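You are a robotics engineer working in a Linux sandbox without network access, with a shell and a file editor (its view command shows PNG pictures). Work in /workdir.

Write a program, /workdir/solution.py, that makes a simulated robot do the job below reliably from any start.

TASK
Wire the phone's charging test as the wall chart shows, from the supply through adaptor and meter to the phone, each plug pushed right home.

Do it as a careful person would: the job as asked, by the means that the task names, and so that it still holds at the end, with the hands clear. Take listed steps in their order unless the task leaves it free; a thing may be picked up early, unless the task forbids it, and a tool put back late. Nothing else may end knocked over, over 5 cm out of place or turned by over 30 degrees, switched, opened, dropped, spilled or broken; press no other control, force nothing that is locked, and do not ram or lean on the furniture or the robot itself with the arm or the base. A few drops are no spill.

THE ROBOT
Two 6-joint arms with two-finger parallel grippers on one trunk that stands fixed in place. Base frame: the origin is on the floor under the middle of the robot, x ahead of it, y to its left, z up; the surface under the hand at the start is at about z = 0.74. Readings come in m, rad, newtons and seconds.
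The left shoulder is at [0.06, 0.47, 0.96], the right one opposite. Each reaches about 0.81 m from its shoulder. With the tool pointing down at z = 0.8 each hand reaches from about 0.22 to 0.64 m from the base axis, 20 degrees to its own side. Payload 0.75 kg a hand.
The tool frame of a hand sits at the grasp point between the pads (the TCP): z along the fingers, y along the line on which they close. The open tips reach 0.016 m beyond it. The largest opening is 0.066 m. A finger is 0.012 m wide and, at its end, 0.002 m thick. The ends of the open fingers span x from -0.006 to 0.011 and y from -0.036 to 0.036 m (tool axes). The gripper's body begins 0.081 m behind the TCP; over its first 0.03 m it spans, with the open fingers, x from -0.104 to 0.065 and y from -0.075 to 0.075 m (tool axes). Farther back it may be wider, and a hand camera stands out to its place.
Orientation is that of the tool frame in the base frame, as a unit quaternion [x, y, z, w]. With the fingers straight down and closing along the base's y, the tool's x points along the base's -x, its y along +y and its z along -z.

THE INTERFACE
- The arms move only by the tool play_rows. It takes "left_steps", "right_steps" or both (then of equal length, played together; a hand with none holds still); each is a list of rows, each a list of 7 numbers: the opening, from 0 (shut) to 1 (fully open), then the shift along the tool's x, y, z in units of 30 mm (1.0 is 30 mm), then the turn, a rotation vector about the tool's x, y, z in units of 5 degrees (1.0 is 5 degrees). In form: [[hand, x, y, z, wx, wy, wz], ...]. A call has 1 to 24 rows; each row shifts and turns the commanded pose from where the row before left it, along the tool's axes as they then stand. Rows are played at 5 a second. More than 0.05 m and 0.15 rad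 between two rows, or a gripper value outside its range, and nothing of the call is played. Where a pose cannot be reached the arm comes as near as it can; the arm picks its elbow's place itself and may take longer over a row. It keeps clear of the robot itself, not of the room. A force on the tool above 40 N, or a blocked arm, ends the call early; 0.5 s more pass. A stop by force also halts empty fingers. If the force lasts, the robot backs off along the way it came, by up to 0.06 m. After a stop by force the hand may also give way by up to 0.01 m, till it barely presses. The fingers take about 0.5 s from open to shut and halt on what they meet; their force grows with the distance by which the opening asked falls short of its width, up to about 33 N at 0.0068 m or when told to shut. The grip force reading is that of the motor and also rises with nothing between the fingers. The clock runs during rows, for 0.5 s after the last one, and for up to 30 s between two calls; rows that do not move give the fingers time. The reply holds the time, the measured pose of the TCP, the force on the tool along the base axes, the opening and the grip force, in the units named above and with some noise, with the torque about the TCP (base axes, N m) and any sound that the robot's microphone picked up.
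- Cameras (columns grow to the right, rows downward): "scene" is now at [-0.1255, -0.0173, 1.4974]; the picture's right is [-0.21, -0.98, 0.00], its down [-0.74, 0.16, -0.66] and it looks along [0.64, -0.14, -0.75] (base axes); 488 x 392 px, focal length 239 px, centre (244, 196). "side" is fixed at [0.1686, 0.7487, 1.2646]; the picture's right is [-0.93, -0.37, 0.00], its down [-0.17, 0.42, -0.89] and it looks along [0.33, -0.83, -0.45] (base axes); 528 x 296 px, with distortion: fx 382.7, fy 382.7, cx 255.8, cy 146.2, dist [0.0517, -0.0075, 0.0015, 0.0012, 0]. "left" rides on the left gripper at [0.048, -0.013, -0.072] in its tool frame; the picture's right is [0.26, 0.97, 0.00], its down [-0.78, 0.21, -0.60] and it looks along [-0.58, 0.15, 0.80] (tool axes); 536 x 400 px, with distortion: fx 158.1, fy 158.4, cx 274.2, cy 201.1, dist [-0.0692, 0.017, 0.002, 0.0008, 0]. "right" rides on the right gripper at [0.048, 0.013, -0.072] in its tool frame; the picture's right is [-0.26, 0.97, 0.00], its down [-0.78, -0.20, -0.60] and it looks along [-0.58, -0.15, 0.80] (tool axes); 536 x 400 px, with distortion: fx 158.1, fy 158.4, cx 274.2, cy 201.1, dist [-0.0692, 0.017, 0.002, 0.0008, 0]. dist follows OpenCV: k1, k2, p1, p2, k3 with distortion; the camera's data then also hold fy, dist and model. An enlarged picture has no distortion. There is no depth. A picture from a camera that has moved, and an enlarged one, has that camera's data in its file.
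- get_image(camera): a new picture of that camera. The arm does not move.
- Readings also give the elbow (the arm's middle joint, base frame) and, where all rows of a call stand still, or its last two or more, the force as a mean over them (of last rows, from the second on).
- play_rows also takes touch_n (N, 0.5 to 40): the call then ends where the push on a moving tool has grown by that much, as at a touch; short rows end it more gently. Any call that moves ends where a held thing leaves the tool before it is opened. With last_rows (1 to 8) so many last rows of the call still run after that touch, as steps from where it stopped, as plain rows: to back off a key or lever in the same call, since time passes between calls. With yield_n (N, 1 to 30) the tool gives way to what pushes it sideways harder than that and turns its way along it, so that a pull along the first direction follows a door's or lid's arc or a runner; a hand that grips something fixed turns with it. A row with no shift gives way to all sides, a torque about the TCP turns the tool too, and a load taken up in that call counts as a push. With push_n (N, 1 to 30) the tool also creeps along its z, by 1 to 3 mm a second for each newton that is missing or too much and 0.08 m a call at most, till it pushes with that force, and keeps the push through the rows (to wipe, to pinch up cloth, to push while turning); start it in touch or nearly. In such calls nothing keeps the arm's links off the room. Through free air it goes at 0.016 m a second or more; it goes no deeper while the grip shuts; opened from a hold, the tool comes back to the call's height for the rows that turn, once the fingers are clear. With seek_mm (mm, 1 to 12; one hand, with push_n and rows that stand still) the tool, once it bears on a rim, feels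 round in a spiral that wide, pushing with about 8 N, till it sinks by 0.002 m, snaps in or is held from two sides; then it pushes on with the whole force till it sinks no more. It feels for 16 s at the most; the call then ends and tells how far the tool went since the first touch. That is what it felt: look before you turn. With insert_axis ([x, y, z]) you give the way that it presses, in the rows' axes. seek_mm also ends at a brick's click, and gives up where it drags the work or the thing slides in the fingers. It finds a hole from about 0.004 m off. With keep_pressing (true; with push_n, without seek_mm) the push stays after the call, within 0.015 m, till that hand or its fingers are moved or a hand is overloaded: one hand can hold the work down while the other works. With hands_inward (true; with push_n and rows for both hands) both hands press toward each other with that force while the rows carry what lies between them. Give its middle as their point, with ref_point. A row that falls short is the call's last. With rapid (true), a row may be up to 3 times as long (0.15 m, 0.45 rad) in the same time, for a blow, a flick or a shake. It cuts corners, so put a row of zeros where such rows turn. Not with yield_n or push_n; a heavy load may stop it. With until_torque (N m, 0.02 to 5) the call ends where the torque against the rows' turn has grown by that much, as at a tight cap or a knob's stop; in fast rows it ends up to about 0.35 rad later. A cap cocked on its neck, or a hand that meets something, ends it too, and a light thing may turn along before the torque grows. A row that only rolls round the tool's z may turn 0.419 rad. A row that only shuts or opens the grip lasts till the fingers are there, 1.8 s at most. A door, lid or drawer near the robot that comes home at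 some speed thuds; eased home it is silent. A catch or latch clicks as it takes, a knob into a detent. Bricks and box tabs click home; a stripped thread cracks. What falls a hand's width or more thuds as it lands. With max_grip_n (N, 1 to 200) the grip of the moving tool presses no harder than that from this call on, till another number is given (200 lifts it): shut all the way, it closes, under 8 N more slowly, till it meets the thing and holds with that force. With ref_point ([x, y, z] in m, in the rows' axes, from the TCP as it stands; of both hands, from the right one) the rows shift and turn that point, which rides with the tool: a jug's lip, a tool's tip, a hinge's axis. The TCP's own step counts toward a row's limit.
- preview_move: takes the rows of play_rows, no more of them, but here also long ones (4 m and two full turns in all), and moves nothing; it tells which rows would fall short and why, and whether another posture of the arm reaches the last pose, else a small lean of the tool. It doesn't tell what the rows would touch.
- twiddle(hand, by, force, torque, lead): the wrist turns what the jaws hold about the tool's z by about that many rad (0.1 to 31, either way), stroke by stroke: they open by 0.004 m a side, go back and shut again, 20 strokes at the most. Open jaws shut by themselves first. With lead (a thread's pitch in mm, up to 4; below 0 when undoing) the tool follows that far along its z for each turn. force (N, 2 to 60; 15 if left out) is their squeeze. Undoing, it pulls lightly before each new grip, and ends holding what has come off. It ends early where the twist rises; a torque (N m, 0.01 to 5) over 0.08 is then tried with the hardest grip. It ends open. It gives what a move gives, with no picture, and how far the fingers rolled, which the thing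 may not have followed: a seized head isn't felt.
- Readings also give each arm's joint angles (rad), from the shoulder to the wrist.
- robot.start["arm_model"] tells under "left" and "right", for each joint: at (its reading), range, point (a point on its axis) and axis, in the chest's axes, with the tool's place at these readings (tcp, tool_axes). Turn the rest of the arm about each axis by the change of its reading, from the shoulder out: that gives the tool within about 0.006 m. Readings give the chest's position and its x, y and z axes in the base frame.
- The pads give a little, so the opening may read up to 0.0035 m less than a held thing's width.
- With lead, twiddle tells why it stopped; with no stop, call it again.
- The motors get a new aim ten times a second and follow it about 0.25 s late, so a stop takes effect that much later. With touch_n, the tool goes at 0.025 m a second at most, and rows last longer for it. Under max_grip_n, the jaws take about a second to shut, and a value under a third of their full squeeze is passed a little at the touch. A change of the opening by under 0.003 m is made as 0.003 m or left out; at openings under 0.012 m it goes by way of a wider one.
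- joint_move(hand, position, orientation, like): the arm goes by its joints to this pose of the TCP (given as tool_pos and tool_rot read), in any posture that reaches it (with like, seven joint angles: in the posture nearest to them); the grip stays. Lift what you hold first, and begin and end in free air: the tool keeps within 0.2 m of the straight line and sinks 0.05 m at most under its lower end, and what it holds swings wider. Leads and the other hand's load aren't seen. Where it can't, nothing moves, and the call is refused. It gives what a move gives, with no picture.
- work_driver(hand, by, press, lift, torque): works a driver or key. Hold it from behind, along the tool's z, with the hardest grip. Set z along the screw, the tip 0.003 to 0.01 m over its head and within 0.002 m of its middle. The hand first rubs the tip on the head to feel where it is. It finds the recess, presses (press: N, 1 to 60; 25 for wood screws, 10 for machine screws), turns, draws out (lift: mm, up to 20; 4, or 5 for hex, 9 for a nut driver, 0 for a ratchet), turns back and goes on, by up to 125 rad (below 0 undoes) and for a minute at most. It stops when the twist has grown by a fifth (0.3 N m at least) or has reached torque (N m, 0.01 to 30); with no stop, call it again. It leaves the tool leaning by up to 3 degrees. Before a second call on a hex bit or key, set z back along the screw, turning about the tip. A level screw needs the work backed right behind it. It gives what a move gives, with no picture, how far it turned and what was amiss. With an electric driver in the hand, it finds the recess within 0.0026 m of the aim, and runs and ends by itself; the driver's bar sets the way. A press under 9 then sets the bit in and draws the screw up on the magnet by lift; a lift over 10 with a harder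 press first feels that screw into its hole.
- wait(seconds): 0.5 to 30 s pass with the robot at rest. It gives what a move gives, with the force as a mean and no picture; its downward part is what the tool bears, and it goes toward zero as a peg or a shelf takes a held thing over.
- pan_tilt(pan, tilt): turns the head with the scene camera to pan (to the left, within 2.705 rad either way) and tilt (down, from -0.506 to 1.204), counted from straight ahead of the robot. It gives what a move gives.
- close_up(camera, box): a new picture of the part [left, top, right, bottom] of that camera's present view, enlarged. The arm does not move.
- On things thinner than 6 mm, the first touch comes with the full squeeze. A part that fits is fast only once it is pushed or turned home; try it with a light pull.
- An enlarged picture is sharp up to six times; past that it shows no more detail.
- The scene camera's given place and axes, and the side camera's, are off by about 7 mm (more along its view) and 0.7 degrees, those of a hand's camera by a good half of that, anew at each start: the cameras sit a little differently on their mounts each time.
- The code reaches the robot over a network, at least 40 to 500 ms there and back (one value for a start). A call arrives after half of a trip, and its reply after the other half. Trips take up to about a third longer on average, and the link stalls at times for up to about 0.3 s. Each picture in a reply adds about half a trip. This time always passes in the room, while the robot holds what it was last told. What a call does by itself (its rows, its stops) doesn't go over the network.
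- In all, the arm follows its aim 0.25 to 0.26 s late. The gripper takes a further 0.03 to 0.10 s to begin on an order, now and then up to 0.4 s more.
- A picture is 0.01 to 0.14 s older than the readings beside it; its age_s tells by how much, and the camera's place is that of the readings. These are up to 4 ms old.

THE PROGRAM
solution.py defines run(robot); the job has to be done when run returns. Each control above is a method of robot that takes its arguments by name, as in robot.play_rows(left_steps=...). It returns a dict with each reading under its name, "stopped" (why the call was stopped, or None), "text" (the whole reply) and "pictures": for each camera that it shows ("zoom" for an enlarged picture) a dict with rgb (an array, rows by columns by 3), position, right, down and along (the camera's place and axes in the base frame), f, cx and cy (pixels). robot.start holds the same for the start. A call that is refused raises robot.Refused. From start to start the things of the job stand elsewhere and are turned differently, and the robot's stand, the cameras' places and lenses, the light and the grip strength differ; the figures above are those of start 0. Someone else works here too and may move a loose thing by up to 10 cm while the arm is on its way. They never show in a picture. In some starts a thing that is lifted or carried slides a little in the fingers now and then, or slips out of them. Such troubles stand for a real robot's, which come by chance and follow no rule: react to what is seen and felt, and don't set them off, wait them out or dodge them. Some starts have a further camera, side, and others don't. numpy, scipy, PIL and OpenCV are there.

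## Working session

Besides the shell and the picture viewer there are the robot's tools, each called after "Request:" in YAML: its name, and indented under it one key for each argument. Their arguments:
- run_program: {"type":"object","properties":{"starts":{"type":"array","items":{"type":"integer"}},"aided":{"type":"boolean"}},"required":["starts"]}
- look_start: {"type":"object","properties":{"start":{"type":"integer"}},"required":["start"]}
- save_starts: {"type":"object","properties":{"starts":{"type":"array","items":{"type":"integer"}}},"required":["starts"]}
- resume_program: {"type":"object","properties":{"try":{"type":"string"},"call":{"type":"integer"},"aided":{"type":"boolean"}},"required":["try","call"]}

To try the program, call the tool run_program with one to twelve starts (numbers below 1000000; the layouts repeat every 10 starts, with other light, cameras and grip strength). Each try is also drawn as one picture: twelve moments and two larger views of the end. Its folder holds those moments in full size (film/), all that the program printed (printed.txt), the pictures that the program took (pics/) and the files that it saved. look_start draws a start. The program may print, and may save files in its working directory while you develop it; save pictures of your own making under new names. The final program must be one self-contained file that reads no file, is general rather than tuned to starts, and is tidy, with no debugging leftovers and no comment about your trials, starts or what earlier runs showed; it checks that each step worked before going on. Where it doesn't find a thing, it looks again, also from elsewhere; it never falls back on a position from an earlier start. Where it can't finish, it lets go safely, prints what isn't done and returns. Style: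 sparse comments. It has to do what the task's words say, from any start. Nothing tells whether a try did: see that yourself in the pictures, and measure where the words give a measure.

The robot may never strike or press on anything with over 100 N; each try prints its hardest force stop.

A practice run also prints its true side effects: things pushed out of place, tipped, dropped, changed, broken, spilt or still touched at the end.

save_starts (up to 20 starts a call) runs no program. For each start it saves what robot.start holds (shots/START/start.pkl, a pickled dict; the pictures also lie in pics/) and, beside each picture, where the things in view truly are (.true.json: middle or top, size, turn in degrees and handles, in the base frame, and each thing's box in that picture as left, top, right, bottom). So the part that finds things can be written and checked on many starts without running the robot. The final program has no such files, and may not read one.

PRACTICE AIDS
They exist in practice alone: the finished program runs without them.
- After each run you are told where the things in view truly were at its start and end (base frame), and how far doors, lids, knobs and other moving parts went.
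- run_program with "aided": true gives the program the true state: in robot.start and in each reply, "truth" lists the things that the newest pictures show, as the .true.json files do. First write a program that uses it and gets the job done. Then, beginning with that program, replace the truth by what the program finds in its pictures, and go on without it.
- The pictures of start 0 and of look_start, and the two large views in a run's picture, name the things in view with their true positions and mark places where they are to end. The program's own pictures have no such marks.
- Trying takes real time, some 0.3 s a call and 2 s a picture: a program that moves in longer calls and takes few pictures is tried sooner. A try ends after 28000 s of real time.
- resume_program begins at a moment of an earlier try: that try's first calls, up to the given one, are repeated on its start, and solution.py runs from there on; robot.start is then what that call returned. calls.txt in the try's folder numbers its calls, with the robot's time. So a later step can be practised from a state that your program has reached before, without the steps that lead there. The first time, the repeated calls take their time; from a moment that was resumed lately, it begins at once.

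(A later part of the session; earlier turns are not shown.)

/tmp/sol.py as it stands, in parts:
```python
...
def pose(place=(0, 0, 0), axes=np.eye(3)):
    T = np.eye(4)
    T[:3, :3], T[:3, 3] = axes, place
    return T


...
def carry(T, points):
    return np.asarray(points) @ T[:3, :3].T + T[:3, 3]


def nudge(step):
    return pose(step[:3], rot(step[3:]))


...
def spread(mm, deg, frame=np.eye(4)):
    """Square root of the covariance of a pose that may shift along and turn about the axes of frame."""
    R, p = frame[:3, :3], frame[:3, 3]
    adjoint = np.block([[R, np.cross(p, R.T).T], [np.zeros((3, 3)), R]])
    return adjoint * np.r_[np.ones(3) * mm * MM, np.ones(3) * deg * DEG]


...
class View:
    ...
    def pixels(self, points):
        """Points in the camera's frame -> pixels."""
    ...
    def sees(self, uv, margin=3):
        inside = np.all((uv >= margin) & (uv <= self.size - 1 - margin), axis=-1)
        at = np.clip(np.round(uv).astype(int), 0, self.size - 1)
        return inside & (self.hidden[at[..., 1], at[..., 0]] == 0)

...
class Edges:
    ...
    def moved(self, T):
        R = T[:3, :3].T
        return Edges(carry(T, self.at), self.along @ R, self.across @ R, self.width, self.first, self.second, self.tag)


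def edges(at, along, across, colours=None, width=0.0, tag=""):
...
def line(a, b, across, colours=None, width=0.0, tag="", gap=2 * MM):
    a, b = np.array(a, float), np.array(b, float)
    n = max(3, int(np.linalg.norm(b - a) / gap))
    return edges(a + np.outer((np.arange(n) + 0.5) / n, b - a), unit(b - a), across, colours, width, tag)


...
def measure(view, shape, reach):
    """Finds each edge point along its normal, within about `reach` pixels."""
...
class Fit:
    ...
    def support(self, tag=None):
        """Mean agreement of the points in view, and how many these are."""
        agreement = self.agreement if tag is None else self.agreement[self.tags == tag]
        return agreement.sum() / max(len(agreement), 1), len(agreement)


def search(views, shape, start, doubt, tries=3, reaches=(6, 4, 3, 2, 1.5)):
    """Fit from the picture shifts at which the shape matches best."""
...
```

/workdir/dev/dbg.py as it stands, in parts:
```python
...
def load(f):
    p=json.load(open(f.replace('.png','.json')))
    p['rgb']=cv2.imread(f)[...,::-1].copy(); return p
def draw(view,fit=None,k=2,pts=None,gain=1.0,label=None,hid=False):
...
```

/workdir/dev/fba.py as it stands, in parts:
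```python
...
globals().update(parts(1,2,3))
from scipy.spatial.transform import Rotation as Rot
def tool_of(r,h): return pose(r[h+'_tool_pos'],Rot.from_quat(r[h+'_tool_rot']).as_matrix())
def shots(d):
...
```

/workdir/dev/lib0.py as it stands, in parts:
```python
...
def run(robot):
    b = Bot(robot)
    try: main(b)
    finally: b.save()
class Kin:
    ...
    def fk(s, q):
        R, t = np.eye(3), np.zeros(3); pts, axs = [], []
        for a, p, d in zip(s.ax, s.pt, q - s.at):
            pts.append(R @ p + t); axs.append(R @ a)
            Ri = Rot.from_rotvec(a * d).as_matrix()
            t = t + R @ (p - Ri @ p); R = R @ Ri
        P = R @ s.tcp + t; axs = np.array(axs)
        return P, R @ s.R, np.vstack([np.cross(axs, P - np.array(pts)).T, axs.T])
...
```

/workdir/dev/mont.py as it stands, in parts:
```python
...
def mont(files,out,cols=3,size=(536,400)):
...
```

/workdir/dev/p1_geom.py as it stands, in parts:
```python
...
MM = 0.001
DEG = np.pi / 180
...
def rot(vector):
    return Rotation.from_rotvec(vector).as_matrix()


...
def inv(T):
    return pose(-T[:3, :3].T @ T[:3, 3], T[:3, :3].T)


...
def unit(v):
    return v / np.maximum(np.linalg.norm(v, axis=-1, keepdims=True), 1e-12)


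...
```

```bash
cd /workdir; cat > dev/fba2.py <<'E'
from fba import *
FING=(50,35,28)
p=dict(xa=9.6,za=13,t=2,xc=-0.6,zc=14.5,xd=-3,xe=14,ye=20,xf=14)
def model(p,w,eye):
    m={k:v*MM for k,v in p.items()}; out=[]
    for s in (1,-1):
        V=lambda x,y,z:np.array([x,s*(w/2+y),z]); zb=-0.02
        A,B,C,D,E,F=V(m['xa'],0,m['za']),V(m['xa'],m['t'],m['za']),V(m['xc'],0,m['zc']),V(m['xd'],0,zb),V(m['xe'],m['ye'],zb),V(m['xf'],0,zb)
        col=(FING,MAT)
        out+=[line(B,B+0.75*(E-B),s*Y,col,tag='BE',gap=1*MM),line(A,B,Z,col,tag='AB',gap=0.5*MM)]
        if s*eye[1]<w/2-0.001: out+=[line(A,C,Z,col,tag='AC',gap=1*MM),line(C,D,-X,col,tag='CD',gap=1*MM)]
        elif s*eye[1]>w/2+0.001: out+=[line(A,A+0.7*(F-A),-s*Y,col,tag='AF',gap=1*MM)]
    return sum(out[1:],out[0])
groups=[]
for d in ('010_start14','010_start4','010_start7'):
    S=shots(d)
    for h in ('left','right'):
        ss=[s for s in S if s['h']==h]
        Ms=[inv(s['T'])@View(s['p']).pose for s in ss]
        M=pose(np.mean([m[:3,3] for m in Ms],0),Rot.from_matrix([m[:3,:3] for m in Ms]).mean().as_matrix())
        print(d,h,M[:3,3],M[:3,2],M[:3,0])
        G=dict(M=M,T=inv(M),L=spread(3,0.4,M),items=[(View(s['p']),s['w']) for s in ss if s['zoom']])
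        v,w=G['items'][1]
        f=search([v],lambda T:model(p,w,inv(T)[:3,3]),G['T'],G['L'],8,(12,8,6,4)); G['s']=f.state; groups.append(G)
keys=list(p); n=len(keys); p0=dict(p); st=np.array([G['s'] for G in groups])
for reach in (30,30,20,20,12,8,5,3,2,1.5):
    meas=[]
    for it,G in enumerate(groups):
        for v,w in G['items']:
            T=G['T']@nudge(G['L']@st[it]); eye=inv(T)[:3,3]; e=model(p,w,eye); keep=v.sees(v.pixels(carry(T,e.at)))
            uv,nr,q=measure(v,e[keep].moved(T),reach)
            res=lambda T,at:np.sum((v.pixels(carry(T,at))-uv)*nr,1)
            r=res(T,e.at[keep]); J=np.zeros((len(r),n+st.size))
            for a,key in enumerate(keys):
                for eps in (1e-4,-1e-4):
                    e2=model({**p,key:p[key]+eps},w,eye)
                    if len(e2)==len(e): J[:,a]=(res(T,e2.at[keep])-r)/eps; break
            for a in range(6):
                d=st[it].copy(); d[a]+=1e-3; J[:,n+6*it+a]=(res(G['T']@nudge(G['L']@d),e.at[keep])-r)/1e-3
            meas.append((r,J,q))
    r,J,q=[np.concatenate(x) for x in zip(*meas)]
    x0=np.r_[[p[k]-p0[k] for k in keys],st.ravel()]; pri=np.r_[np.full(n,1/10.0**2),np.ones(st.size)]; dx=np.zeros(len(x0))
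    for _ in range(8):
        m=r+J@dx; w=q/(1+(m/(0.6*reach))**2)**2/np.maximum(1,0.15*reach)**2
        H=J.T@(w[:,None]*J)+np.diag(pri); dx-=np.linalg.solve(H,J.T@(w*m)+pri*(x0+dx))
    for a,key in enumerate(keys): p[key]+=dx[a]
    st+=dx[n:].reshape(st.shape)
sd=np.sqrt(np.diag(np.linalg.inv(H)))
print(' '.join(f'{k}={p[k]:.2f}({sd[a]:.2f})' for a,k in enumerate(keys)),'rms',np.sqrt(np.sum(w*m*m)/w.sum()))
ims=[]
for G,s in zip(groups,st):
    print(s*[3,3,3,.4,.4,.4])
    for v,w in G['items']:
        f=Fit([v],lambda T:model(p,w,inv(T)[:3,3]),G['T'],G['L'],(2,1.5),s); ims.append(draw(v,f,1,label='%.2f'%f.support()[0])); print('    ',f.state*[3,3,3,.4,.4,.4],f.support())
mont(ims[:8]+ims[16:20],'pics/m1.png',4,(480,358))
E
python3 dev/fba2.py
```

```text
010_start14 left [ 0.0483 -0.0125 -0.0719] [-0.5776  0.1513  0.8022] [0.256  0.9667 0.002 ]
010_start14 right [ 0.0484  0.0126 -0.0721] [-0.5775 -0.1543  0.8017] [-0.2562  0.9666  0.0016]
010_start4 left [ 0.0477 -0.0128 -0.0716] [-0.5774  0.1526  0.8021] [0.257  0.9664 0.0012]
010_start4 right [ 0.0488  0.0128 -0.0723] [-0.5787 -0.152   0.8013] [-0.2548  0.967  -0.0005]
010_start7 left [ 0.0486 -0.013  -0.072 ] [-0.577   0.1512  0.8027] [0.2564 0.9666 0.0023]
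010_start7 right [ 0.0488  0.0131 -0.0719] [-0.577  -0.1549  0.8019] [-0.2562  0.9666  0.0024]
xa=9.32(1.21) za=15.83(1.20) t=1.61(0.05) xc=-0.67(1.21) zc=15.66(1.20) xd=-5.37(1.20) xe=16.63(1.22) ye=17.12(0.53) xf=-38.69(2.88) rms 0.30497977572676604
[ 3.6277  2.6739 -1.1564 -0.1084  0.3777  0.0321]
     [ 3.5782  2.8406 -1.215  -0.0241  0.3918  0.02  ] (np.float64(0.5645608302476209), 145)
     [ 3.8895  2.8587 -1.2927 -0.0062  0.2293  0.0926] (np.float64(0.5516077526295323), 134)
     [ 3.8579  2.6534 -0.9577 -0.1049  0.2402  0.0107] (np.float64(0.686541189274545), 139)
     [ 4.0455  2.4356 -0.8247 -0.2004  0.166   0.2284] (np.float64(0.5226827395397654), 143)
[ 2.8726 -1.6475  3.1874 -0.102  -0.2293 -0.0357]
     [ 3.4916 -1.8511  3.3416 -0.2011 -0.5236 -0.0674] (np.float64(0.6767785600034033), 148)
     [ 2.9455 -1.6149  3.1965 -0.0682 -0.2801 -0.0651] (np.float64(0.6929587502748844), 147)
     [ 1.5556 -1.4428  3.1361 -0.0033  0.5186 -0.1009] (np.float64(0.7359536008255778), 108)
     [ 2.3274 -1.3404  2.0418 -0.0772  0.1033 -0.0572] (np.float64(0.5361593076838967), 149)
[-1.861   4.1029  4.71    0.3062 -0.1173  0.5375]
     [-3.7386  3.4396  4.475  -0.1191  0.8476  0.5688] (np.float64(0.7194063723440833), 152)
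     [-2.3617  3.9721  5.0774  0.2781  0.1752  0.5483] (np.float64(0.6594734294356678), 145)
     [-1.6113  3.9898  5.0022  0.2633 -0.2431  0.5729] (np.float64(0.599980410890963), 144)
     [-2.212   4.3497  2.7057  0.2052  0.0866  0.2369] (np.float64(0.5109542648374182), 142)
[ 2.5934 -0.8515 -3.0768 -0.0152 -0.1453  0.1356]
     [ 2.8961 -0.9466 -3.0781 -0.0799 -0.2871  0.1163] (np.float64(0.6453231234633743), 145)
     [ 3.1644 -0.9766 -2.589  -0.0021 -0.486   0.0505] (np.float64(0.6558628004940739), 142)
     [ 1.1573 -0.8775 -2.4449  0.0535  0.6156 -0.022 ] (np.float64(0.7178189369674491), 108)
     [ 2.1622 -0.6277 -3.8965  0.0079  0.0999  0.0909] (np.float64(0.5072218623014801), 148)
[ 2.7321 -0.4017 -2.3107 -0.1818 -0.1259  0.0144]
     [ 0.7815 -0.5612 -2.3296 -0.2721  0.8732  0.1816] (np.float64(0.6167640584264298), 146)
     [ 0.8467  0.0138 -1.5291  0.1946  0.927   0.4266] (np.float64(0.6158517113068859), 139)
     [ 2.9484 -0.3734 -2.1072 -0.1335 -0.2397  0.0403] (np.float64(0.6699772070750929), 145)
     [ 2.5379 -0.086  -3.7213 -0.1785 -0.0572 -0.0154] (np.float64(0.6134378458416857), 147)
[ 3.6069 -5.1233  6.5272 -0.0007 -0.1824  0.0002]
     [ 4.0677 -5.2366  6.4594 -0.0853 -0.4068 -0.0355] (np.float64(0.6743515185421213), 150)
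     [ 3.5292 -5.2042  7.045   0.0358 -0.1684 -0.0383] (np.float64(0.6491582449445431), 149)
     [ 2.4564 -4.5207  5.3375  0.1537  0.4749  0.0434] (np.float64(0.7020423581556516), 108)
     [ 2.9367 -4.647   4.9233  0.0396  0.1928 -0.0662] (np.float64(0.4947329498086234), 149)
```

View /workdir/pics/m1.png

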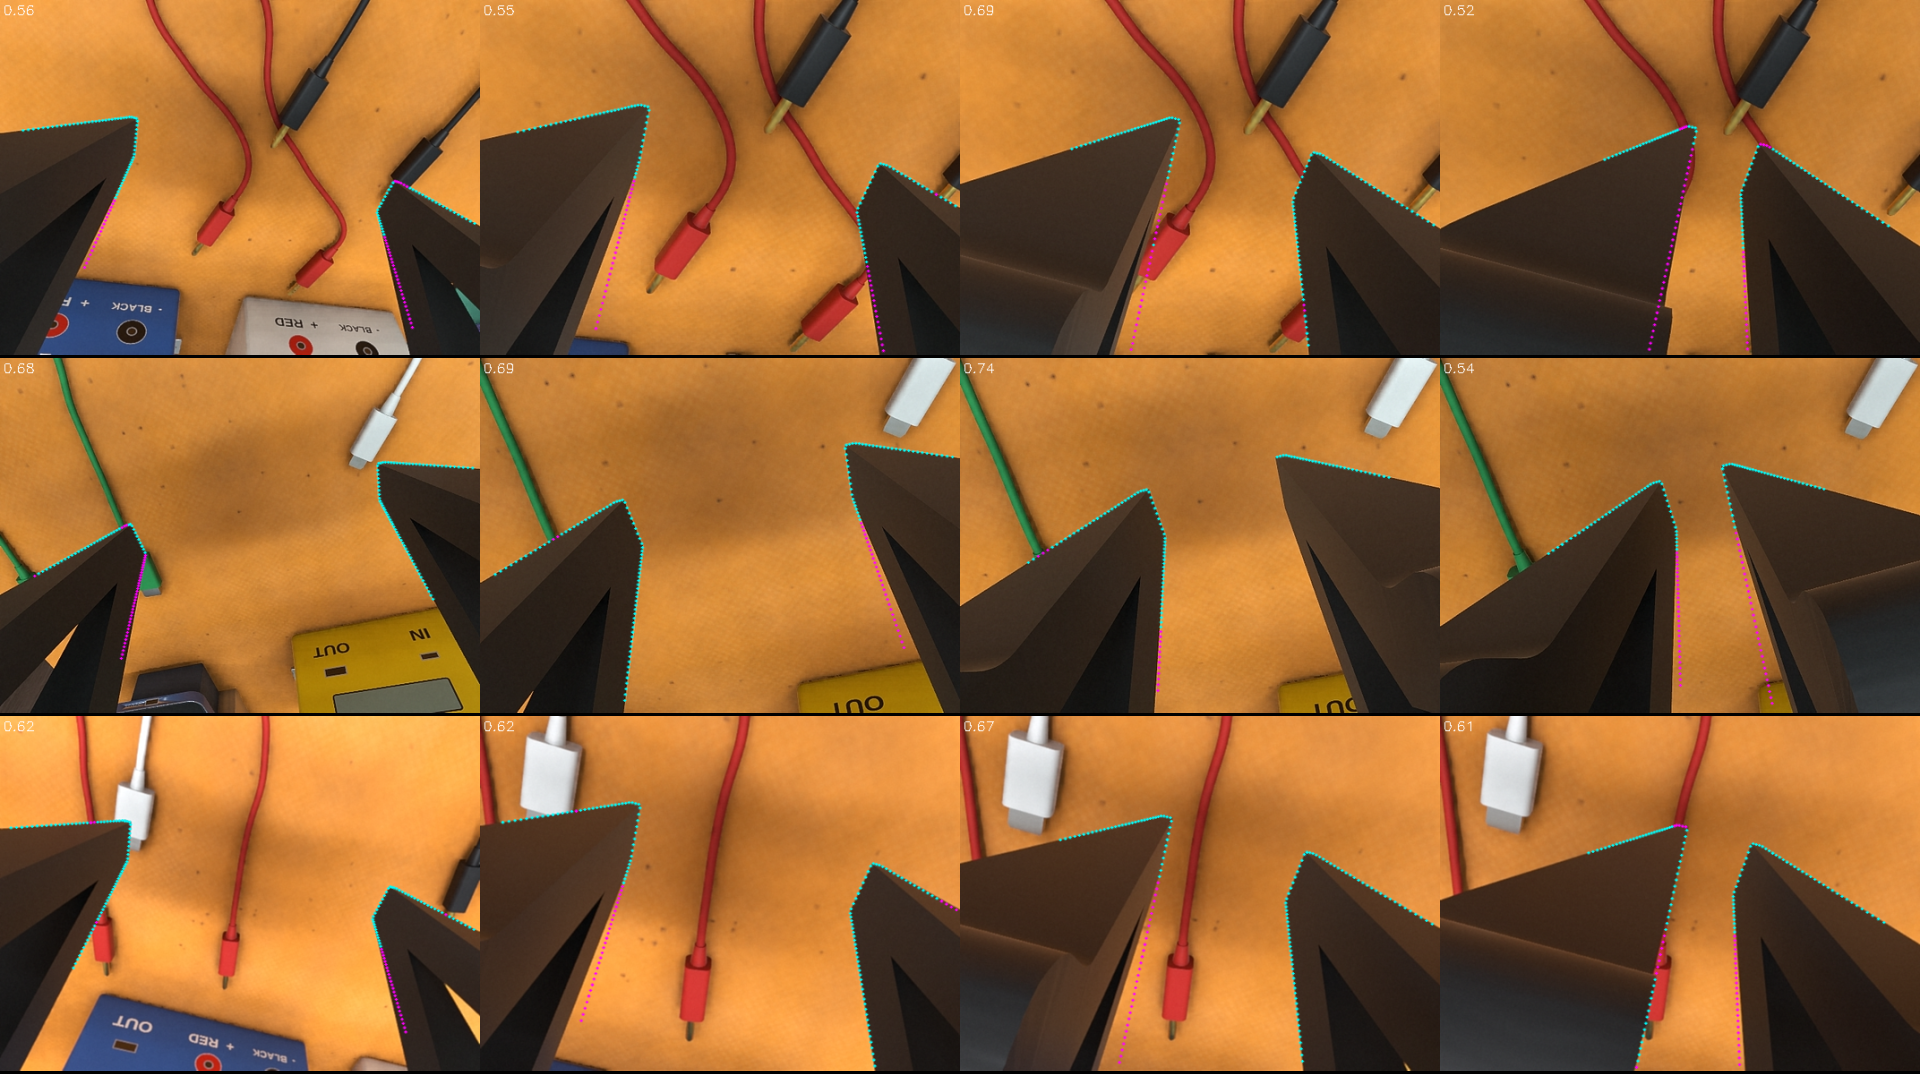

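```bash
cd /workdir; python3 - <<'E'
s=open('dev/fba2.py').read()
s=s.replace("p=dict(xa=9.6,za=13,t=2,xc=-0.6,zc=14.5,xd=-3,xe=14,ye=20,xf=14)","p=dict(xa=9.3,za=15.8,t=1.6,xc=-0.7,zc=15.7,xd=-8,yd=1.5,xe=16.6,ye=17.1,xf=16.6,w0=0)")
s=s.replace("s*(w/2+y)","s*(w/2+m['w0']+y)").replace("V(m['xd'],0,zb)","V(m['xd'],m['yd'],zb)").replace("V(m['xf'],0,zb)","V(m['xe'],m['yd'],zb)").replace(",xf=16.6","")
s=s.replace("if s*eye[1]<w/2-0.001:","k=w/2+m['w0']+m['yd']*(m['za']-eye[2])/(m['za']-zb)\n        if s*eye[1]<k-0.001:").replace("elif s*eye[1]>w/2+0.001","elif s*eye[1]>k+0.001")
open('dev/fba2.py','w').write(s)
E
python3 dev/fba2.py
```

```text
010_start14 left [ 0.0483 -0.0125 -0.0719] [-0.5776  0.1513  0.8022] [0.256  0.9667 0.002 ]
010_start14 right [ 0.0484  0.0126 -0.0721] [-0.5775 -0.1543  0.8017] [-0.2562  0.9666  0.0016]
010_start4 left [ 0.0477 -0.0128 -0.0716] [-0.5774  0.1526  0.8021] [0.257  0.9664 0.0012]
010_start4 right [ 0.0488  0.0128 -0.0723] [-0.5787 -0.152   0.8013] [-0.2548  0.967  -0.0005]
010_start7 left [ 0.0486 -0.013  -0.072 ] [-0.577   0.1512  0.8027] [0.2564 0.9666 0.0023]
010_start7 right [ 0.0488  0.0131 -0.0719] [-0.577  -0.1549  0.8019] [-0.2562  0.9666  0.0024]
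xa=8.68(1.21) za=16.93(1.21) t=1.79(0.05) xc=-1.19(1.22) zc=16.46(1.22) xd=-14.13(1.27) yd=3.61(0.13) xe=15.91(1.22) ye=18.45(0.56) w0=-0.07(0.02) rms 0.2499966548768003
[ 4.3464  3.0229 -2.5209 -0.0374  0.0811 -0.0474]
     [ 4.3678  3.0841 -2.4008  0.0257  0.0935 -0.0393] (np.float64(0.8144306021791063), 150)
     [ 4.3744  3.1007 -2.7477 -0.006   0.0548 -0.0195] (np.float64(0.8585916211096313), 129)
     [ 4.374   2.8795 -1.949  -0.0597  0.0796 -0.0339] (np.float64(0.7515044937442333), 141)
     [ 4.1303  3.1801 -3.4832 -0.0778  0.1721 -0.1925] (np.float64(0.7340281278421216), 129)
[ 2.0745 -1.3865  2.0775 -0.043   0.1018  0.0205]
     [ 1.9684 -1.274   2.1846  0.0456  0.1583  0.0373] (np.float64(0.8002380581536921), 155)
     [ 1.9329 -1.3611  1.8072 -0.0582  0.1759  0.0165] (np.float64(0.8544683314375507), 148)
     [ 1.8867 -1.5148  2.5799 -0.0571  0.218  -0.0205] (np.float64(0.8404439806779027), 156)
     [ 1.9499 -1.1053  0.8992 -0.0526  0.1759 -0.0013] (np.float64(0.7833596232841012), 155)
[-1.2197  4.4892  3.3974  0.391  -0.3571  0.4982]
     [-1.2838  4.422   3.2255  0.3376 -0.3036  0.4876] (np.float64(0.8218027389025974), 159)
     [-1.2664  4.3502  3.6161  0.3405 -0.3353  0.4929] (np.float64(0.80839001494925), 142)
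     [-1.4702  4.2976  3.8778  0.3192 -0.2187  0.4475] (np.float64(0.7867044553781004), 146)
     [-2.117   5.0366  0.6127  0.3673  0.1477  0.0562] (np.float64(0.6739166547477082), 145)
[ 1.7251 -0.5995 -4.1812  0.0365  0.205   0.1873]
     [ 1.695  -0.4662 -4.3521  0.0913  0.2206  0.2193] (np.float64(0.7837142852966282), 152)
     [ 1.6831 -0.6293 -4.0276  0.0501  0.2226  0.1636] (np.float64(0.8191787827515403), 139)
     [ 1.6813 -0.6801 -3.8742  0.0299  0.2347  0.15  ] (np.float64(0.8071627205678268), 153)
     [ 1.773  -0.2908 -5.3855  0.044   0.1812  0.1491] (np.float64(0.7399685939222237), 151)
[ 3.3818 -0.2336 -3.4967 -0.19   -0.3546 -0.0496]
     [ 3.3156 -0.0233 -3.7013 -0.0931 -0.2976 -0.0216] (np.float64(0.7787759821806206), 153)
     [ 3.398  -0.1216 -3.3081 -0.0814 -0.3605  0.0081] (np.float64(0.805445007658495), 137)
     [ 3.2589 -0.2802 -3.1374 -0.1657 -0.279  -0.0314] (np.float64(0.7897085400947571), 148)
     [ 3.1918 -0.1068 -4.0664 -0.1938 -0.2469 -0.0947] (np.float64(0.7977136770337605), 106)
[ 2.7712 -4.9492  5.4773  0.0161  0.1534  0.0532]
     [ 2.6918 -4.7779  5.2511  0.0844  0.1907  0.0756] (np.float64(0.7751762559751579), 157)
     [ 2.7316 -5.0065  5.6523  0.0165  0.1716  0.0471] (np.float64(0.7897369411251449), 153)
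     [ 2.6714 -5.0323  5.8199  0.0156  0.2168  0.0152] (np.float64(0.7766250019975145), 160)
     [ 2.6296 -4.4997  3.7217  0.0049  0.2292  0.0172] (np.float64(0.7450474895379887), 160)
```

View /workdir/pics/m1.png

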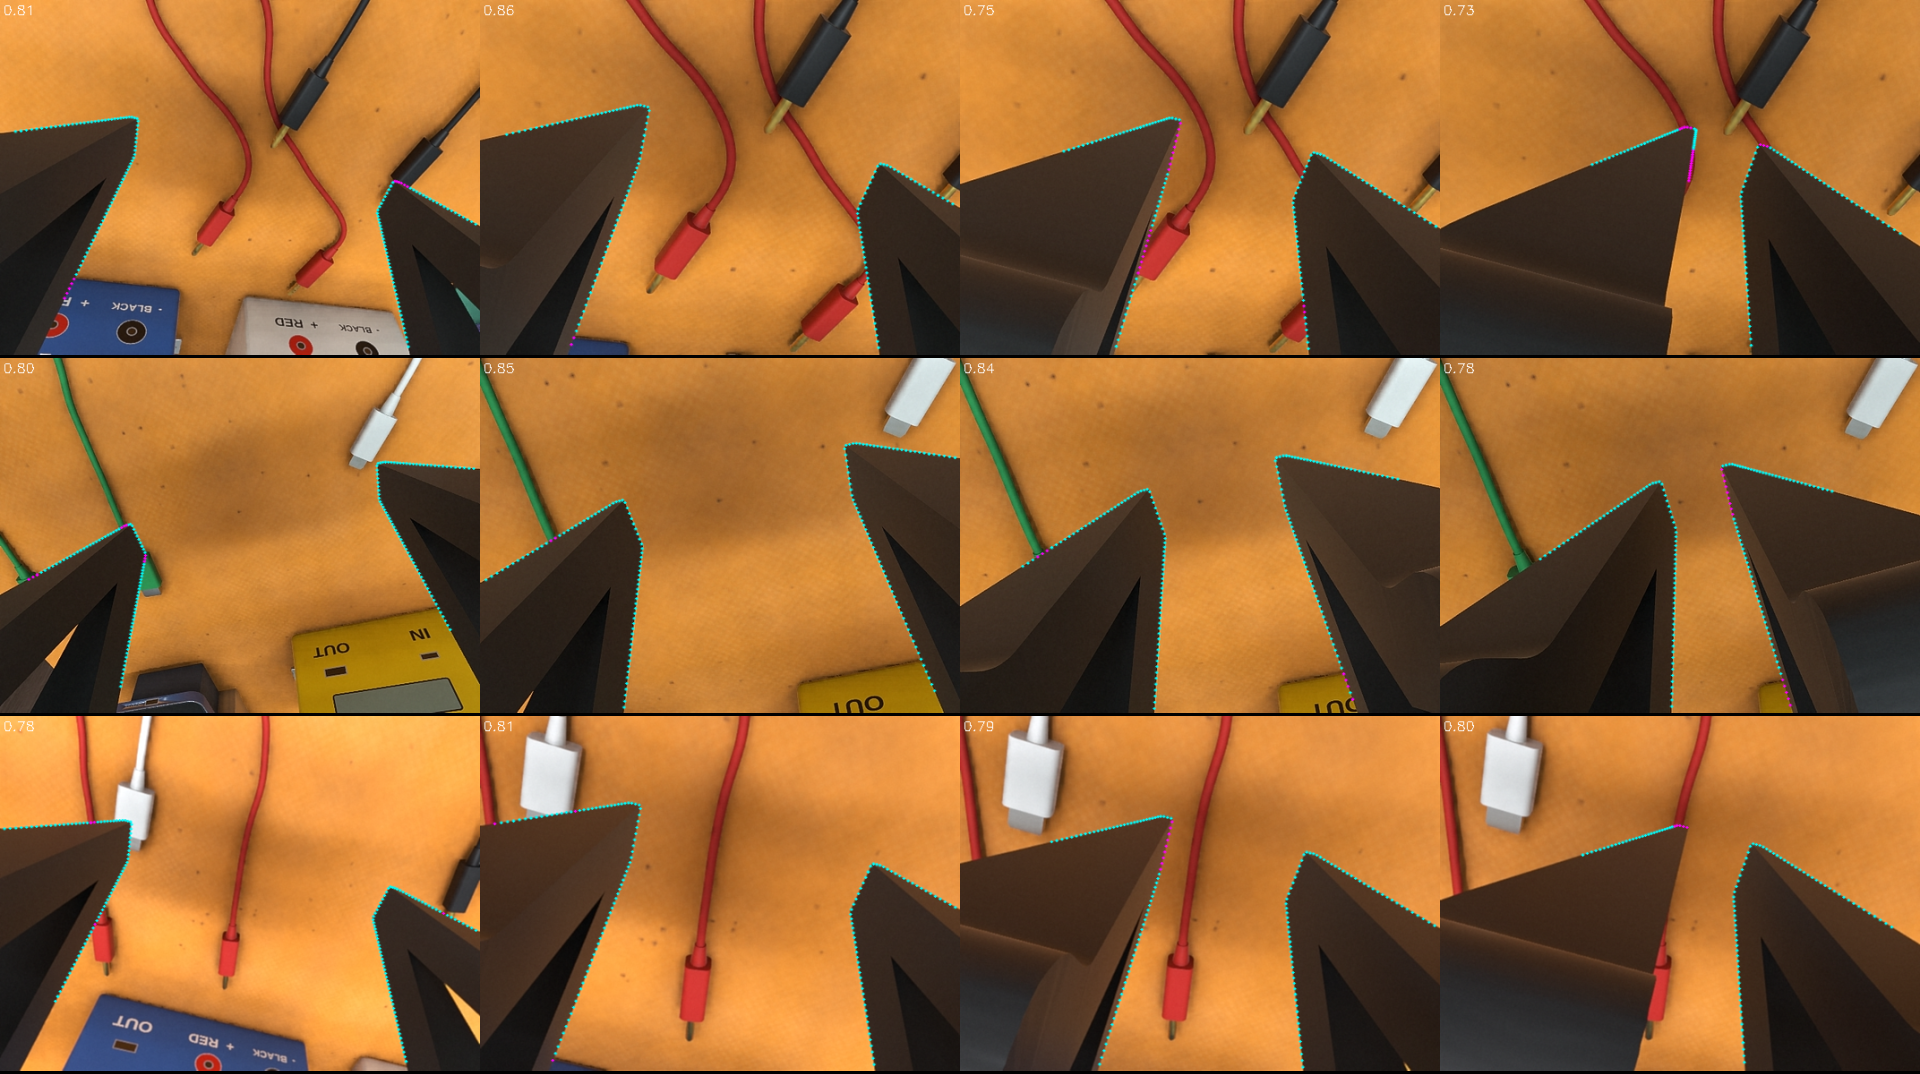

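```bash
cd /workdir; cat >> dev/p3_model.py <<'E'


class Solid:
    """A convex body that hides what lies behind it."""

    def __init__(self, corners):
        self.corners = np.asarray(corners)
        self.planes = np.unique(np.round(ConvexHull(self.corners).equations, 6), axis=0)

    def hides(self, points, eye, margin=0.4 * MM):
        here = points @ self.planes[:, :3].T + self.planes[:, 3] - margin
        there = self.planes[:, :3] @ eye + self.planes[:, 3] - margin
        cut = here / np.where(np.abs(here - there) > 1e-9, here - there, 1e-9)
        enter = np.where(here > 0, np.where(there > 0, 2, cut), 0).max(1)
        return enter < np.where((here <= 0) & (there > 0), cut, 1).min(1)


class Tube(Solid):
    """A bar along x. Each end is (x, width, height, corner radius) in mm."""

    def __init__(self, back, front):
        turn = np.linspace(0, np.pi / 2, 7)
        quarter = np.r_[[0] * 3, turn, [np.pi / 2] * 3]
        reach_y, reach_z = np.r_[[1] * 10, 5 / 7, 3 / 7, 1 / 7], np.r_[1 / 7, 3 / 7, 5 / 7, [1] * 10]

        def around(y, z):
            return np.stack([np.zeros(52), np.r_[y, -y[::-1], -y, y[::-1]], np.r_[z, z[::-1], -z, -z[::-1]]], 1)

        self.out = around(np.cos(quarter), np.sin(quarter))
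        self.back, self.front = (MM * (x * X + around(reach_y * (w / 2 - r), reach_z * (h / 2 - r)) + r * self.out)
                                 for x, w, h, r in (back, front))
        self.run = np.cross(X, self.out)
        self.normal = unit(np.cross(self.run, self.front - self.back))
        self.corners = np.vstack([self.back, self.front])
        sides = np.c_[self.normal, -np.sum(self.normal * self.back, 1)]
        self.planes = np.vstack([sides, [-1, 0, 0, back[0] * MM], [1, 0, 0, -front[0] * MM]])
        self.spaced = np.linalg.norm(self.back - np.roll(self.back, 1, 0), axis=1) > 1e-5

    def outline(self, eye, colours, tag, ends=(True, True), count=16):
        facing = np.sum(self.normal * (eye - self.back), 1)
        parts = []
        for i in np.flatnonzero(facing * np.roll(facing, 1) < 0):
            share = facing[i] / (facing[i] - facing[i - 1])
            a, b, out = (v[i] + share * (v[i - 1] - v[i]) for v in (self.back, self.front, self.normal))
            parts.append(edges(a + np.outer(np.linspace(0.06, 0.94, count), b - a), unit(b - a), out, colours, tag=tag))
        for ring, way, wanted in ((self.back, -X, ends[0]), (self.front, X, ends[1])):
            open_end = way @ (eye - ring[0]) > 0
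            across = self.normal if open_end else np.tile(way, (len(ring), 1))
            rim = self.spaced & wanted & ((facing > 0) != open_end)
            crease = self.spaced & wanted & open_end & (facing > 0)
            parts.append(edges(ring[rim], self.run[rim], across[rim], colours, tag=tag))
            parts.append(edges(ring[crease], self.run[crease], across[crease], tag="crease"))
        return sum(parts[1:], parts[0])
E
sed -i 's/^from scipy.spatial.transform import Rotation/from scipy.spatial import ConvexHull\nfrom scipy.spatial.transform import Rotation/' dev/p1_geom.py
cat > dev/pba.py <<'E'
from fba import *
PP=dict(test=dict(w=11,h=11,r=2.5,L=30,c0=3.2,c1=2.5,Lc=11,sw=4,sh=4,sr=2,sl=14),
 wide=dict(w=17,h=9,r=2.5,L=24,c0=3.0,c1=2.2,Lc=11,sw=12,sh=4.5,sr=.3,sl=9),
 narrow=dict(w=13,h=8,r=2.5,L=23,c0=3.0,c1=2.2,Lc=11,sw=8.3,sh=2.6,sr=.3,sl=7))
COL=dict(black=(36,36,38),red=(165,40,40),white=(190,190,190),green=(32,115,62))
def model(p,col,eye,occ=None):
    body=Tube((-p['L'],p['w'],p['h'],p['r']),(0,p['w'],p['h'],p['r']))
    cone=Tube((-p['L']-p['Lc'],2*p['c1'],2*p['c1'],p['c1']),(-p['L'],2*p['c0'],2*p['c0'],p['c0']))
    cord=Tube((-p['L']-p['Lc']-15,7,7,3.5),(-p['L']-p['Lc']-0.5,3.6,3.6,1.8))
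    rr=p['sw']/2 if p['sl']>12 else p['sr']; sh=p['sw'] if p['sl']>12 else p['sh']
    pin=Tube((0,p['sw'],sh,rr),(p['sl']-2,p['sw'],sh,rr))
    c=None
    b=body.outline(eye,c,'body',count=20); b=b[~cone.hides(b.at,eye)&~cord.hides(b.at,eye)]
    k=cone.outline(eye,c,'cone',(False,False),10); k=k[~body.hides(k.at,eye)]
    m=pin.outline(eye,None,'pin',(False,False),8); m=m[~body.hides(m.at,eye)]
    e=b+k+m
    return e if occ is None else e[~occ(e.at)]
def adjust(items,p,reaches,fixed=(),model=model):
    keys=[k for k in p if k not in fixed]; p=dict(p); p0=dict(p)
    n=len(keys); st=np.zeros((len(items),12))
    for it,I in enumerate(items): st[it,:len(I['s'])]=I['s']
    for reach in reaches:
        meas=[]
        for it,I in enumerate(items):
            k=I['L'].shape[1]; v=I['v']
            T=I['T']@nudge(I['L']@st[it,:k]); eye=inv(T)[:3,3]; e=model(p,I['c'],eye); keep=v.sees(v.pixels(carry(T,e.at)))
            if 'occ' in I: keep&=~I['occ'](carry(T,e.at))
            uv,nr,q=measure(v,e[keep].moved(T),reach)
            res=lambda T,at:np.sum((v.pixels(carry(T,at))-uv)*nr,1)
            r=res(T,e.at[keep]); J=np.zeros((len(r),n+st.size))
            for a,key in enumerate(keys):
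                for eps in (1e-5,-1e-5):
                    e2=model({**p,key:p[key]+eps},I['c'],eye)
                    if len(e2)==len(e): J[:,a]=(res(T,e2.at[keep])-r)/eps; break
            for a in range(k):
                d=st[it,:k].copy(); d[a]+=1e-3; J[:,n+12*it+a]=(res(I['T']@nudge(I['L']@d),e.at[keep])-r)/1e-3
            meas.append((r,J,q))
        r,J,q=[np.concatenate(x) for x in zip(*meas)]
        x0=np.r_[[p[k]-p0[k] for k in keys],st.ravel()]; pri=np.r_[np.full(n,1/2.0**2),np.ones(st.size)]; dx=np.zeros(len(x0))
        for _ in range(8):
            m=r+J@dx; w=q/(1+(m/(0.6*reach))**2)**2/np.maximum(1,0.3*reach)**2
            H=J.T@(w[:,None]*J)+np.diag(pri); dx-=np.linalg.solve(H,J.T@(w*m)+pri*(x0+dx))
        for a,key in enumerate(keys): p[key]+=dx[a]
        st+=dx[n:].reshape(st.shape)
    sd=np.sqrt(np.diag(np.linalg.inv(H)))
    print(' '.join(f'{k}={p[k]:.2f}({sd[a]:.2f})' for a,k in enumerate(keys)),'rms',np.sqrt(np.sum(w*m*m)/w.sum()))
    for it,I in enumerate(items): I['s']=st[it,:I['L'].shape[1]]
    return p
if __name__=='__main__':
  D='runs/009_start14/pics/%03d_zoom.png'; E='runs/006_start0/pics/%03d_zoom.png'
  SET=dict(wide=[(D%22,'white',(.44,-.042,-127)),(D%25,'white',(.44,-.042,-127)),(E%7,'green',(.367,-.212,-86)),(E%9,'green',(.367,-.212,-86))],
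   narrow=[(D%29,'green',(.433,-.336,-95)),(D%32,'green',(.433,-.336,-95))],
   test=[(D%50,'black',(.402,.275,-106)),(D%54,'black',(.402,.275,-106)),(D%57,'red',(.466,.168,-110)),(D%61,'red',(.466,.168,-110))])
  ims=[]
  for name in SET:
    p=PP[name]; items=[]
    for f,c,(x,y,a) in SET[name]:
        v=View(load(f)); W=pose([x,y,.74+p['h']/2000],rot(Z*(a+90)*DEG))@pose([(p['L']-p['sl'])/2000,0,0]); T=inv(v.pose)@W
        L=spread(8,3); ft=search([v],lambda T:model(p,c,inv(T)[:3,3]),T,L,25,(16,12,8,6,4)); items.append(dict(v=v,T=T,L=L,s=ft.state,c=c))
    p=adjust(items,p,(10,8,6,5,4,3,3,2,2,1.5,1.5),fixed=('w','Lc','sl','sr','sh'))
    for I in items:
        f=Fit([I['v']],lambda T:model(p,I['c'],inv(T)[:3,3]),I['T'],I['L'],(2,1.5),I['s']); ims.append(draw(I['v'],f,1,label='%.2f'%f.support()[0],gain=1.3)); print('  ',f.state*[8,8,8,3,3,3])
  mont(ims,'pics/m1.png',4,(480,358))
E
python3 dev/pba.py
```

```text
h=9.02(0.07) r=2.64(0.07) L=23.71(0.09) c0=3.47(0.04) c1=2.13(0.05) sw=12.12(0.09) rms 0.25918139726076345
   [ 2.5156 -2.1111 -3.1452 -1.2138  1.3457  1.559 ]
   [ 4.3836 -2.4468 -3.4255 -1.7254  0.3241  0.8084]
   [-4.1283  8.4507 -2.8436 -2.0782  6.4451  7.375 ]
   [-8.667   9.0683  0.1271 -1.447  -1.4375  7.4214]
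h=8.41(0.12) r=2.80(0.12) L=23.47(0.14) c0=3.51(0.05) c1=2.23(0.06) sw=9.08(0.15) rms 0.2363208122199335
   [ 1.9051 -2.2165 -5.8253  0.867   0.2247  1.2749]
   [ 4.6383  7.4813 -1.4823  0.5408 -1.2152  6.1044]
h=10.92(0.10) r=2.71(0.09) L=28.18(0.12) c0=3.26(0.04) c1=2.13(0.06) sw=4.12(0.06) rms 0.3090645888634019
   [-2.3856  1.6539  4.757  -2.6977 -1.3358  2.1463]
   [ 4.3     9.7349  4.0627 -0.4855 -1.3067  3.135 ]
   [-2.6647  0.2285  5.3118 -2.8391 -1.2398  1.8826]
   [-1.6792  2.2317  5.7608 -0.7054 -0.2738 -0.6153]
```

View /workdir/pics/m1.png

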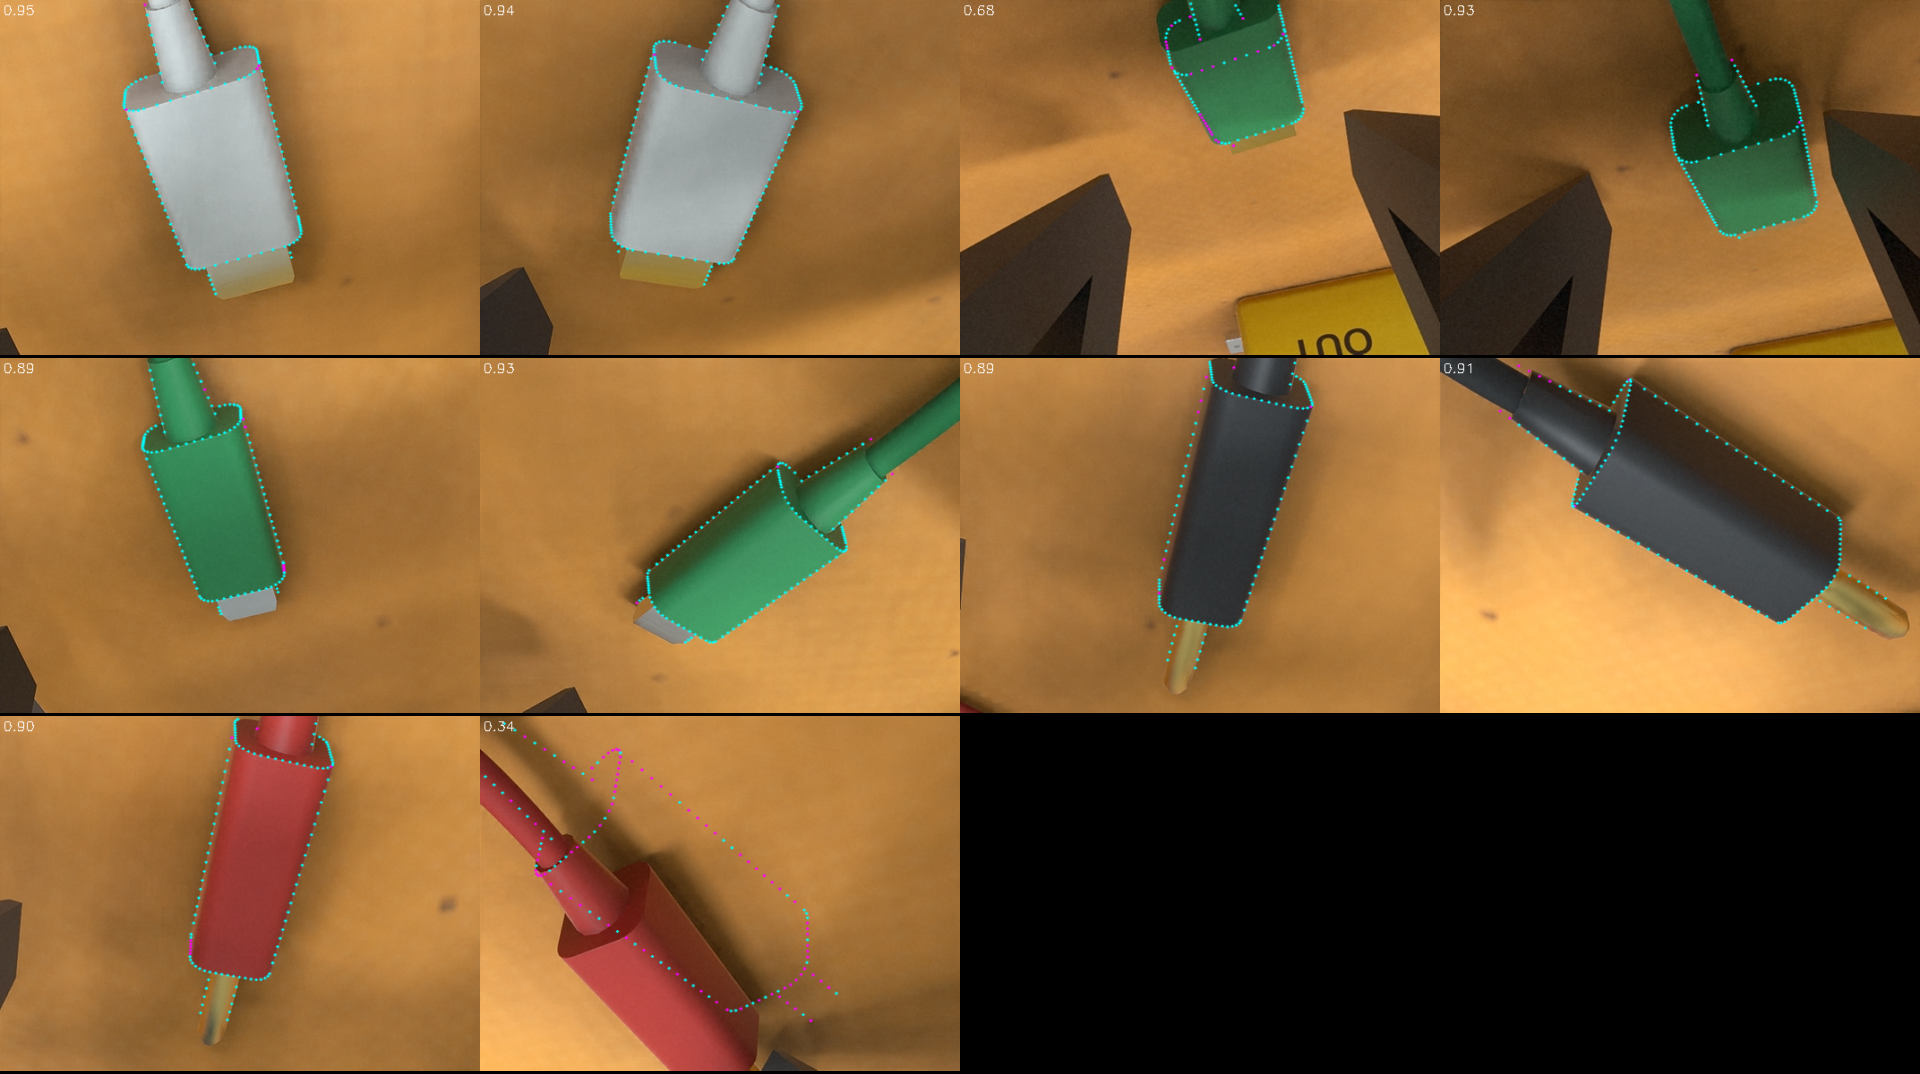

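```bash
cd /workdir; cat > dev/an3.py <<'E'
import sys; sys.path.insert(0,'dev')
from lib0 import *
d='runs/008_start0'
log=pickle.load(open(d+'/log.pkl','rb')); h='right'
K=Kin(log[0][2],h)
out=pickle.load(open(d+'/id.pkl','rb'))
for blk in (0,1):
    o=out[blk*114:blk*114+114]
    E=np.array([x[2]-x[3] for x in o]); T=np.array([K.fk(x[3])[2].T@np.r_[x[5],x[6]] for x in o])
    ks=[]
    for j in range(6):
        A=np.c_[E[:,j],np.ones(len(E))]; c=np.linalg.lstsq(A,T[:,j],rcond=None)[0]
        print(blk,j,'k',c,'res',np.std(T[:,j]-A@c),'range',E[:,j].min(),E[:,j].max(),T[:,j].min(),T[:,j].max())
E
python3 dev/an3.py; cat runs/007_start0/printed.txt | cut -c1-260; cat runs/006_start0/printed.txt | cut -c1-230
```

```text
0 0 k [-55.8787   0.0588] res 0.3316719037374351 range -0.005811402737829208 0.00493859726217083 -0.7881401082041157 1.031337719606046
0 1 k [-115.2378   -1.3897] res 0.4962248304196947 range -0.02871889685626744 -0.0007188968562674702 -1.8307640209053442 2.6720685479459143
0 2 k [-209.5622   -0.8368] res 0.8111908125250121 range -0.013638784407324689 0.004361215592675549 -2.2863595575959827 2.2230167509117638
0 3 k [-12.4072  -0.0223] res 0.1320850316994556 range -0.01916837364611934 0.007831626353880683 -0.3234759153527214 0.509023390482824
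0 4 k [-30.1058  -0.0999] res 0.3846510713751454 range -0.008756267581961907 0.007243732418038107 -1.2192580553098524 0.5187923178660532
0 5 k [-1.7247  0.0121] res 0.06995146982229515 range -0.015624218415310809 0.014375781584689218 -0.11196496081071387 0.1319008911535819
1 0 k [46.636   0.1366] res 0.9425388244995947 range -0.005111749176749392 0.00438825082325045 -1.7679809925343213 2.3997723399410664
1 1 k [-60.644   -0.8895] res 0.9069228175156024 range -0.04266419588361969 -0.0016641958836196569 -2.019947827678826 3.0076961775266446
1 2 k [-32.6957  -0.3525] res 1.8651545550276634 range -0.02225825180477714 -0.0022582518047771227 -3.838303639652537 3.8435923308638555
1 3 k [-6.9602  0.0154] res 0.20171522949960297 range -0.010063958068799006 0.005936041931201008 -0.4119587443216701 0.5213517922546101
1 4 k [-141.3123   -0.0584] res 1.4672495899949771 range -0.007960412566796471 0.008039587433203543 -3.8346079164575615 3.0540330170450867
1 5 k [-5.0308 -0.0071] res 0.03807824953479725 range -0.010574084471578926 0.00742591552842109 -0.09247010404693157 0.1014101421591242
0  t 32.4 p [ 0.4461 -0.1957  0.7914] err [0. 0. 0.] pyr [35.   0.5 -0.2] F [-7.8, -4.7, 3.0] op 0.0159 32.5
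    ['5.72 times; it has an f, cx and cy of its own']
3  t 35.7 p [ 0.4461 -0.1921  0.7914] err [-15.3   6.5 -19.4] pyr [34.3  3.7 -0.1] F [-0.5, 7.8, -10.9] op 0.0159 32.9
   T [([0.458, -0.195, 0.777], -89.0, 89)]
7  t 54.8 p [ 0.4477 -0.1922  0.7903] err [-13.7   6.4 -20.5] pyr [35.4  5.8  1.6] F [-15.2, -1.3, 5.5] op 0.0157 32.5
    ['the right tool went since the first touch: [0.0017, -0.0002, -0.0018]']
   T [([0.458, -0.195, 0.777], -87.0, 100)]
{'name': 'green wide plug', 'centre': [0.367, -0.212, 0.744], 'size': [0.017, 0.009, 0.033], 'yaw': -82.0, 'tilt': 90, 'foot_top_z': [0.74, 0.749]}
1  t 2.8 p [0.3578 0.0302 0.8769] err [-2.2  0.2 -3.1] pyr [ 44.7 -90.3  -0.2] F [1.5, -0.5, 4.0] op 0.0661 0.0 None
3  t 7.4 p [ 0.3586 -0.2133  0.8063] err [ 0.1 -0.1 -1.4] pyr [34.9  8.1  0.1] F [1.8, 0.3, 1.7] op 0.036 0.0 None
5  t 9.5 p [ 0.3587 -0.2131  0.7773] err [ 0.3 -2.3 -1.9] pyr [35.3  8.4 -0.1] F [0.7, 1.0, 3.7] op 0.036 0.1 None
    ["right joints allow a turn about the tool's z of: [3.84, -2.094]"]
7  t 12.1 p [ 0.356  -0.2142  0.7604] err [-2.4 -3.4 26.2] pyr [35.   8.9 -0.8] F [-1.9, -1.2, 1.0] op 0.0357 0.0 stopped in row 6 (right hand): the force on the tool changed by as much as was asked; the commanded pose now lies on
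    ["right joints allow a turn about the tool's z of: [3.84, -2.269]", "stopped in row 6 (right hand): the force on the tool changed by as much as was asked; the commanded pose now lies on the row's line, as far along as the tool
11  t 15.7 p [ 0.3561 -0.2142  0.7603] err [ 0.1  0.  -0.1] pyr [34.8  8.6 -0.5] F [0.4, 0.6, 0.5] op 0.0159 33.6 None
    ["right joints allow a turn about the tool's z of: [3.84, -2.269]"]
14  t 18.7 p [ 0.3545 -0.2149  0.8032] err [-1.5 -0.7 -7.2] pyr [33.9  8.8 -1.1] F [3.5, 2.6, -7.2] op 0.0159 33.4 None
    ["right joints allow a turn about the tool's z of: [4.189, -1.92]"]
[{'name': 'green wide plug', 'centre': [0.366, -0.218, 0.788], 'size': [0.017, 0.009, 0.033], 'yaw': -85.0, 'tilt': 89, 'foot_top_z': [0.783, 0.793]}]
19  t 23.3 p [ 0.4345 -0.1983  0.8538] err [-1.4 -0.7  0.7] pyr [35.3 -0.4  0.1] F [-3.0, -2.9, 4.1] op 0.0159 32.9 None
    ["right joints allow a turn about the tool's z of: [4.538, -1.396]"]
23  t 27.1 p [ 0.4438 -0.1974  0.8137] err [-1.6  0.5  1. ] pyr [35.2  0.3  0. ] F [-3.6, -4.6, 3.1] op 0.0159 32.8 None
    ["right joints allow a turn about the tool's z of: [4.538, -1.571]"]
27  t 31.0 p [ 0.4459 -0.1958  0.7916] err [-6.6  2.  -2.5] pyr [35.2  0.7 -0.2] F [-7.1, -3.8, 2.3] op 0.0159 33.2 None
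    ["right joints allow a turn about the tool's z of: [4.363, -1.571]"]
[{'name': 'green wide plug', 'centre': [0.458, -0.2, 0.776], 'size': [0.017, 0.009, 0.033], 'yaw': -93.0, 'tilt': 90, 'foot_top_z': [0.772, 0.781]}] [{'name': 'green narrow plug', 'centre': [0.381, -0.293, 0.744], 'size': [0.013, 
```

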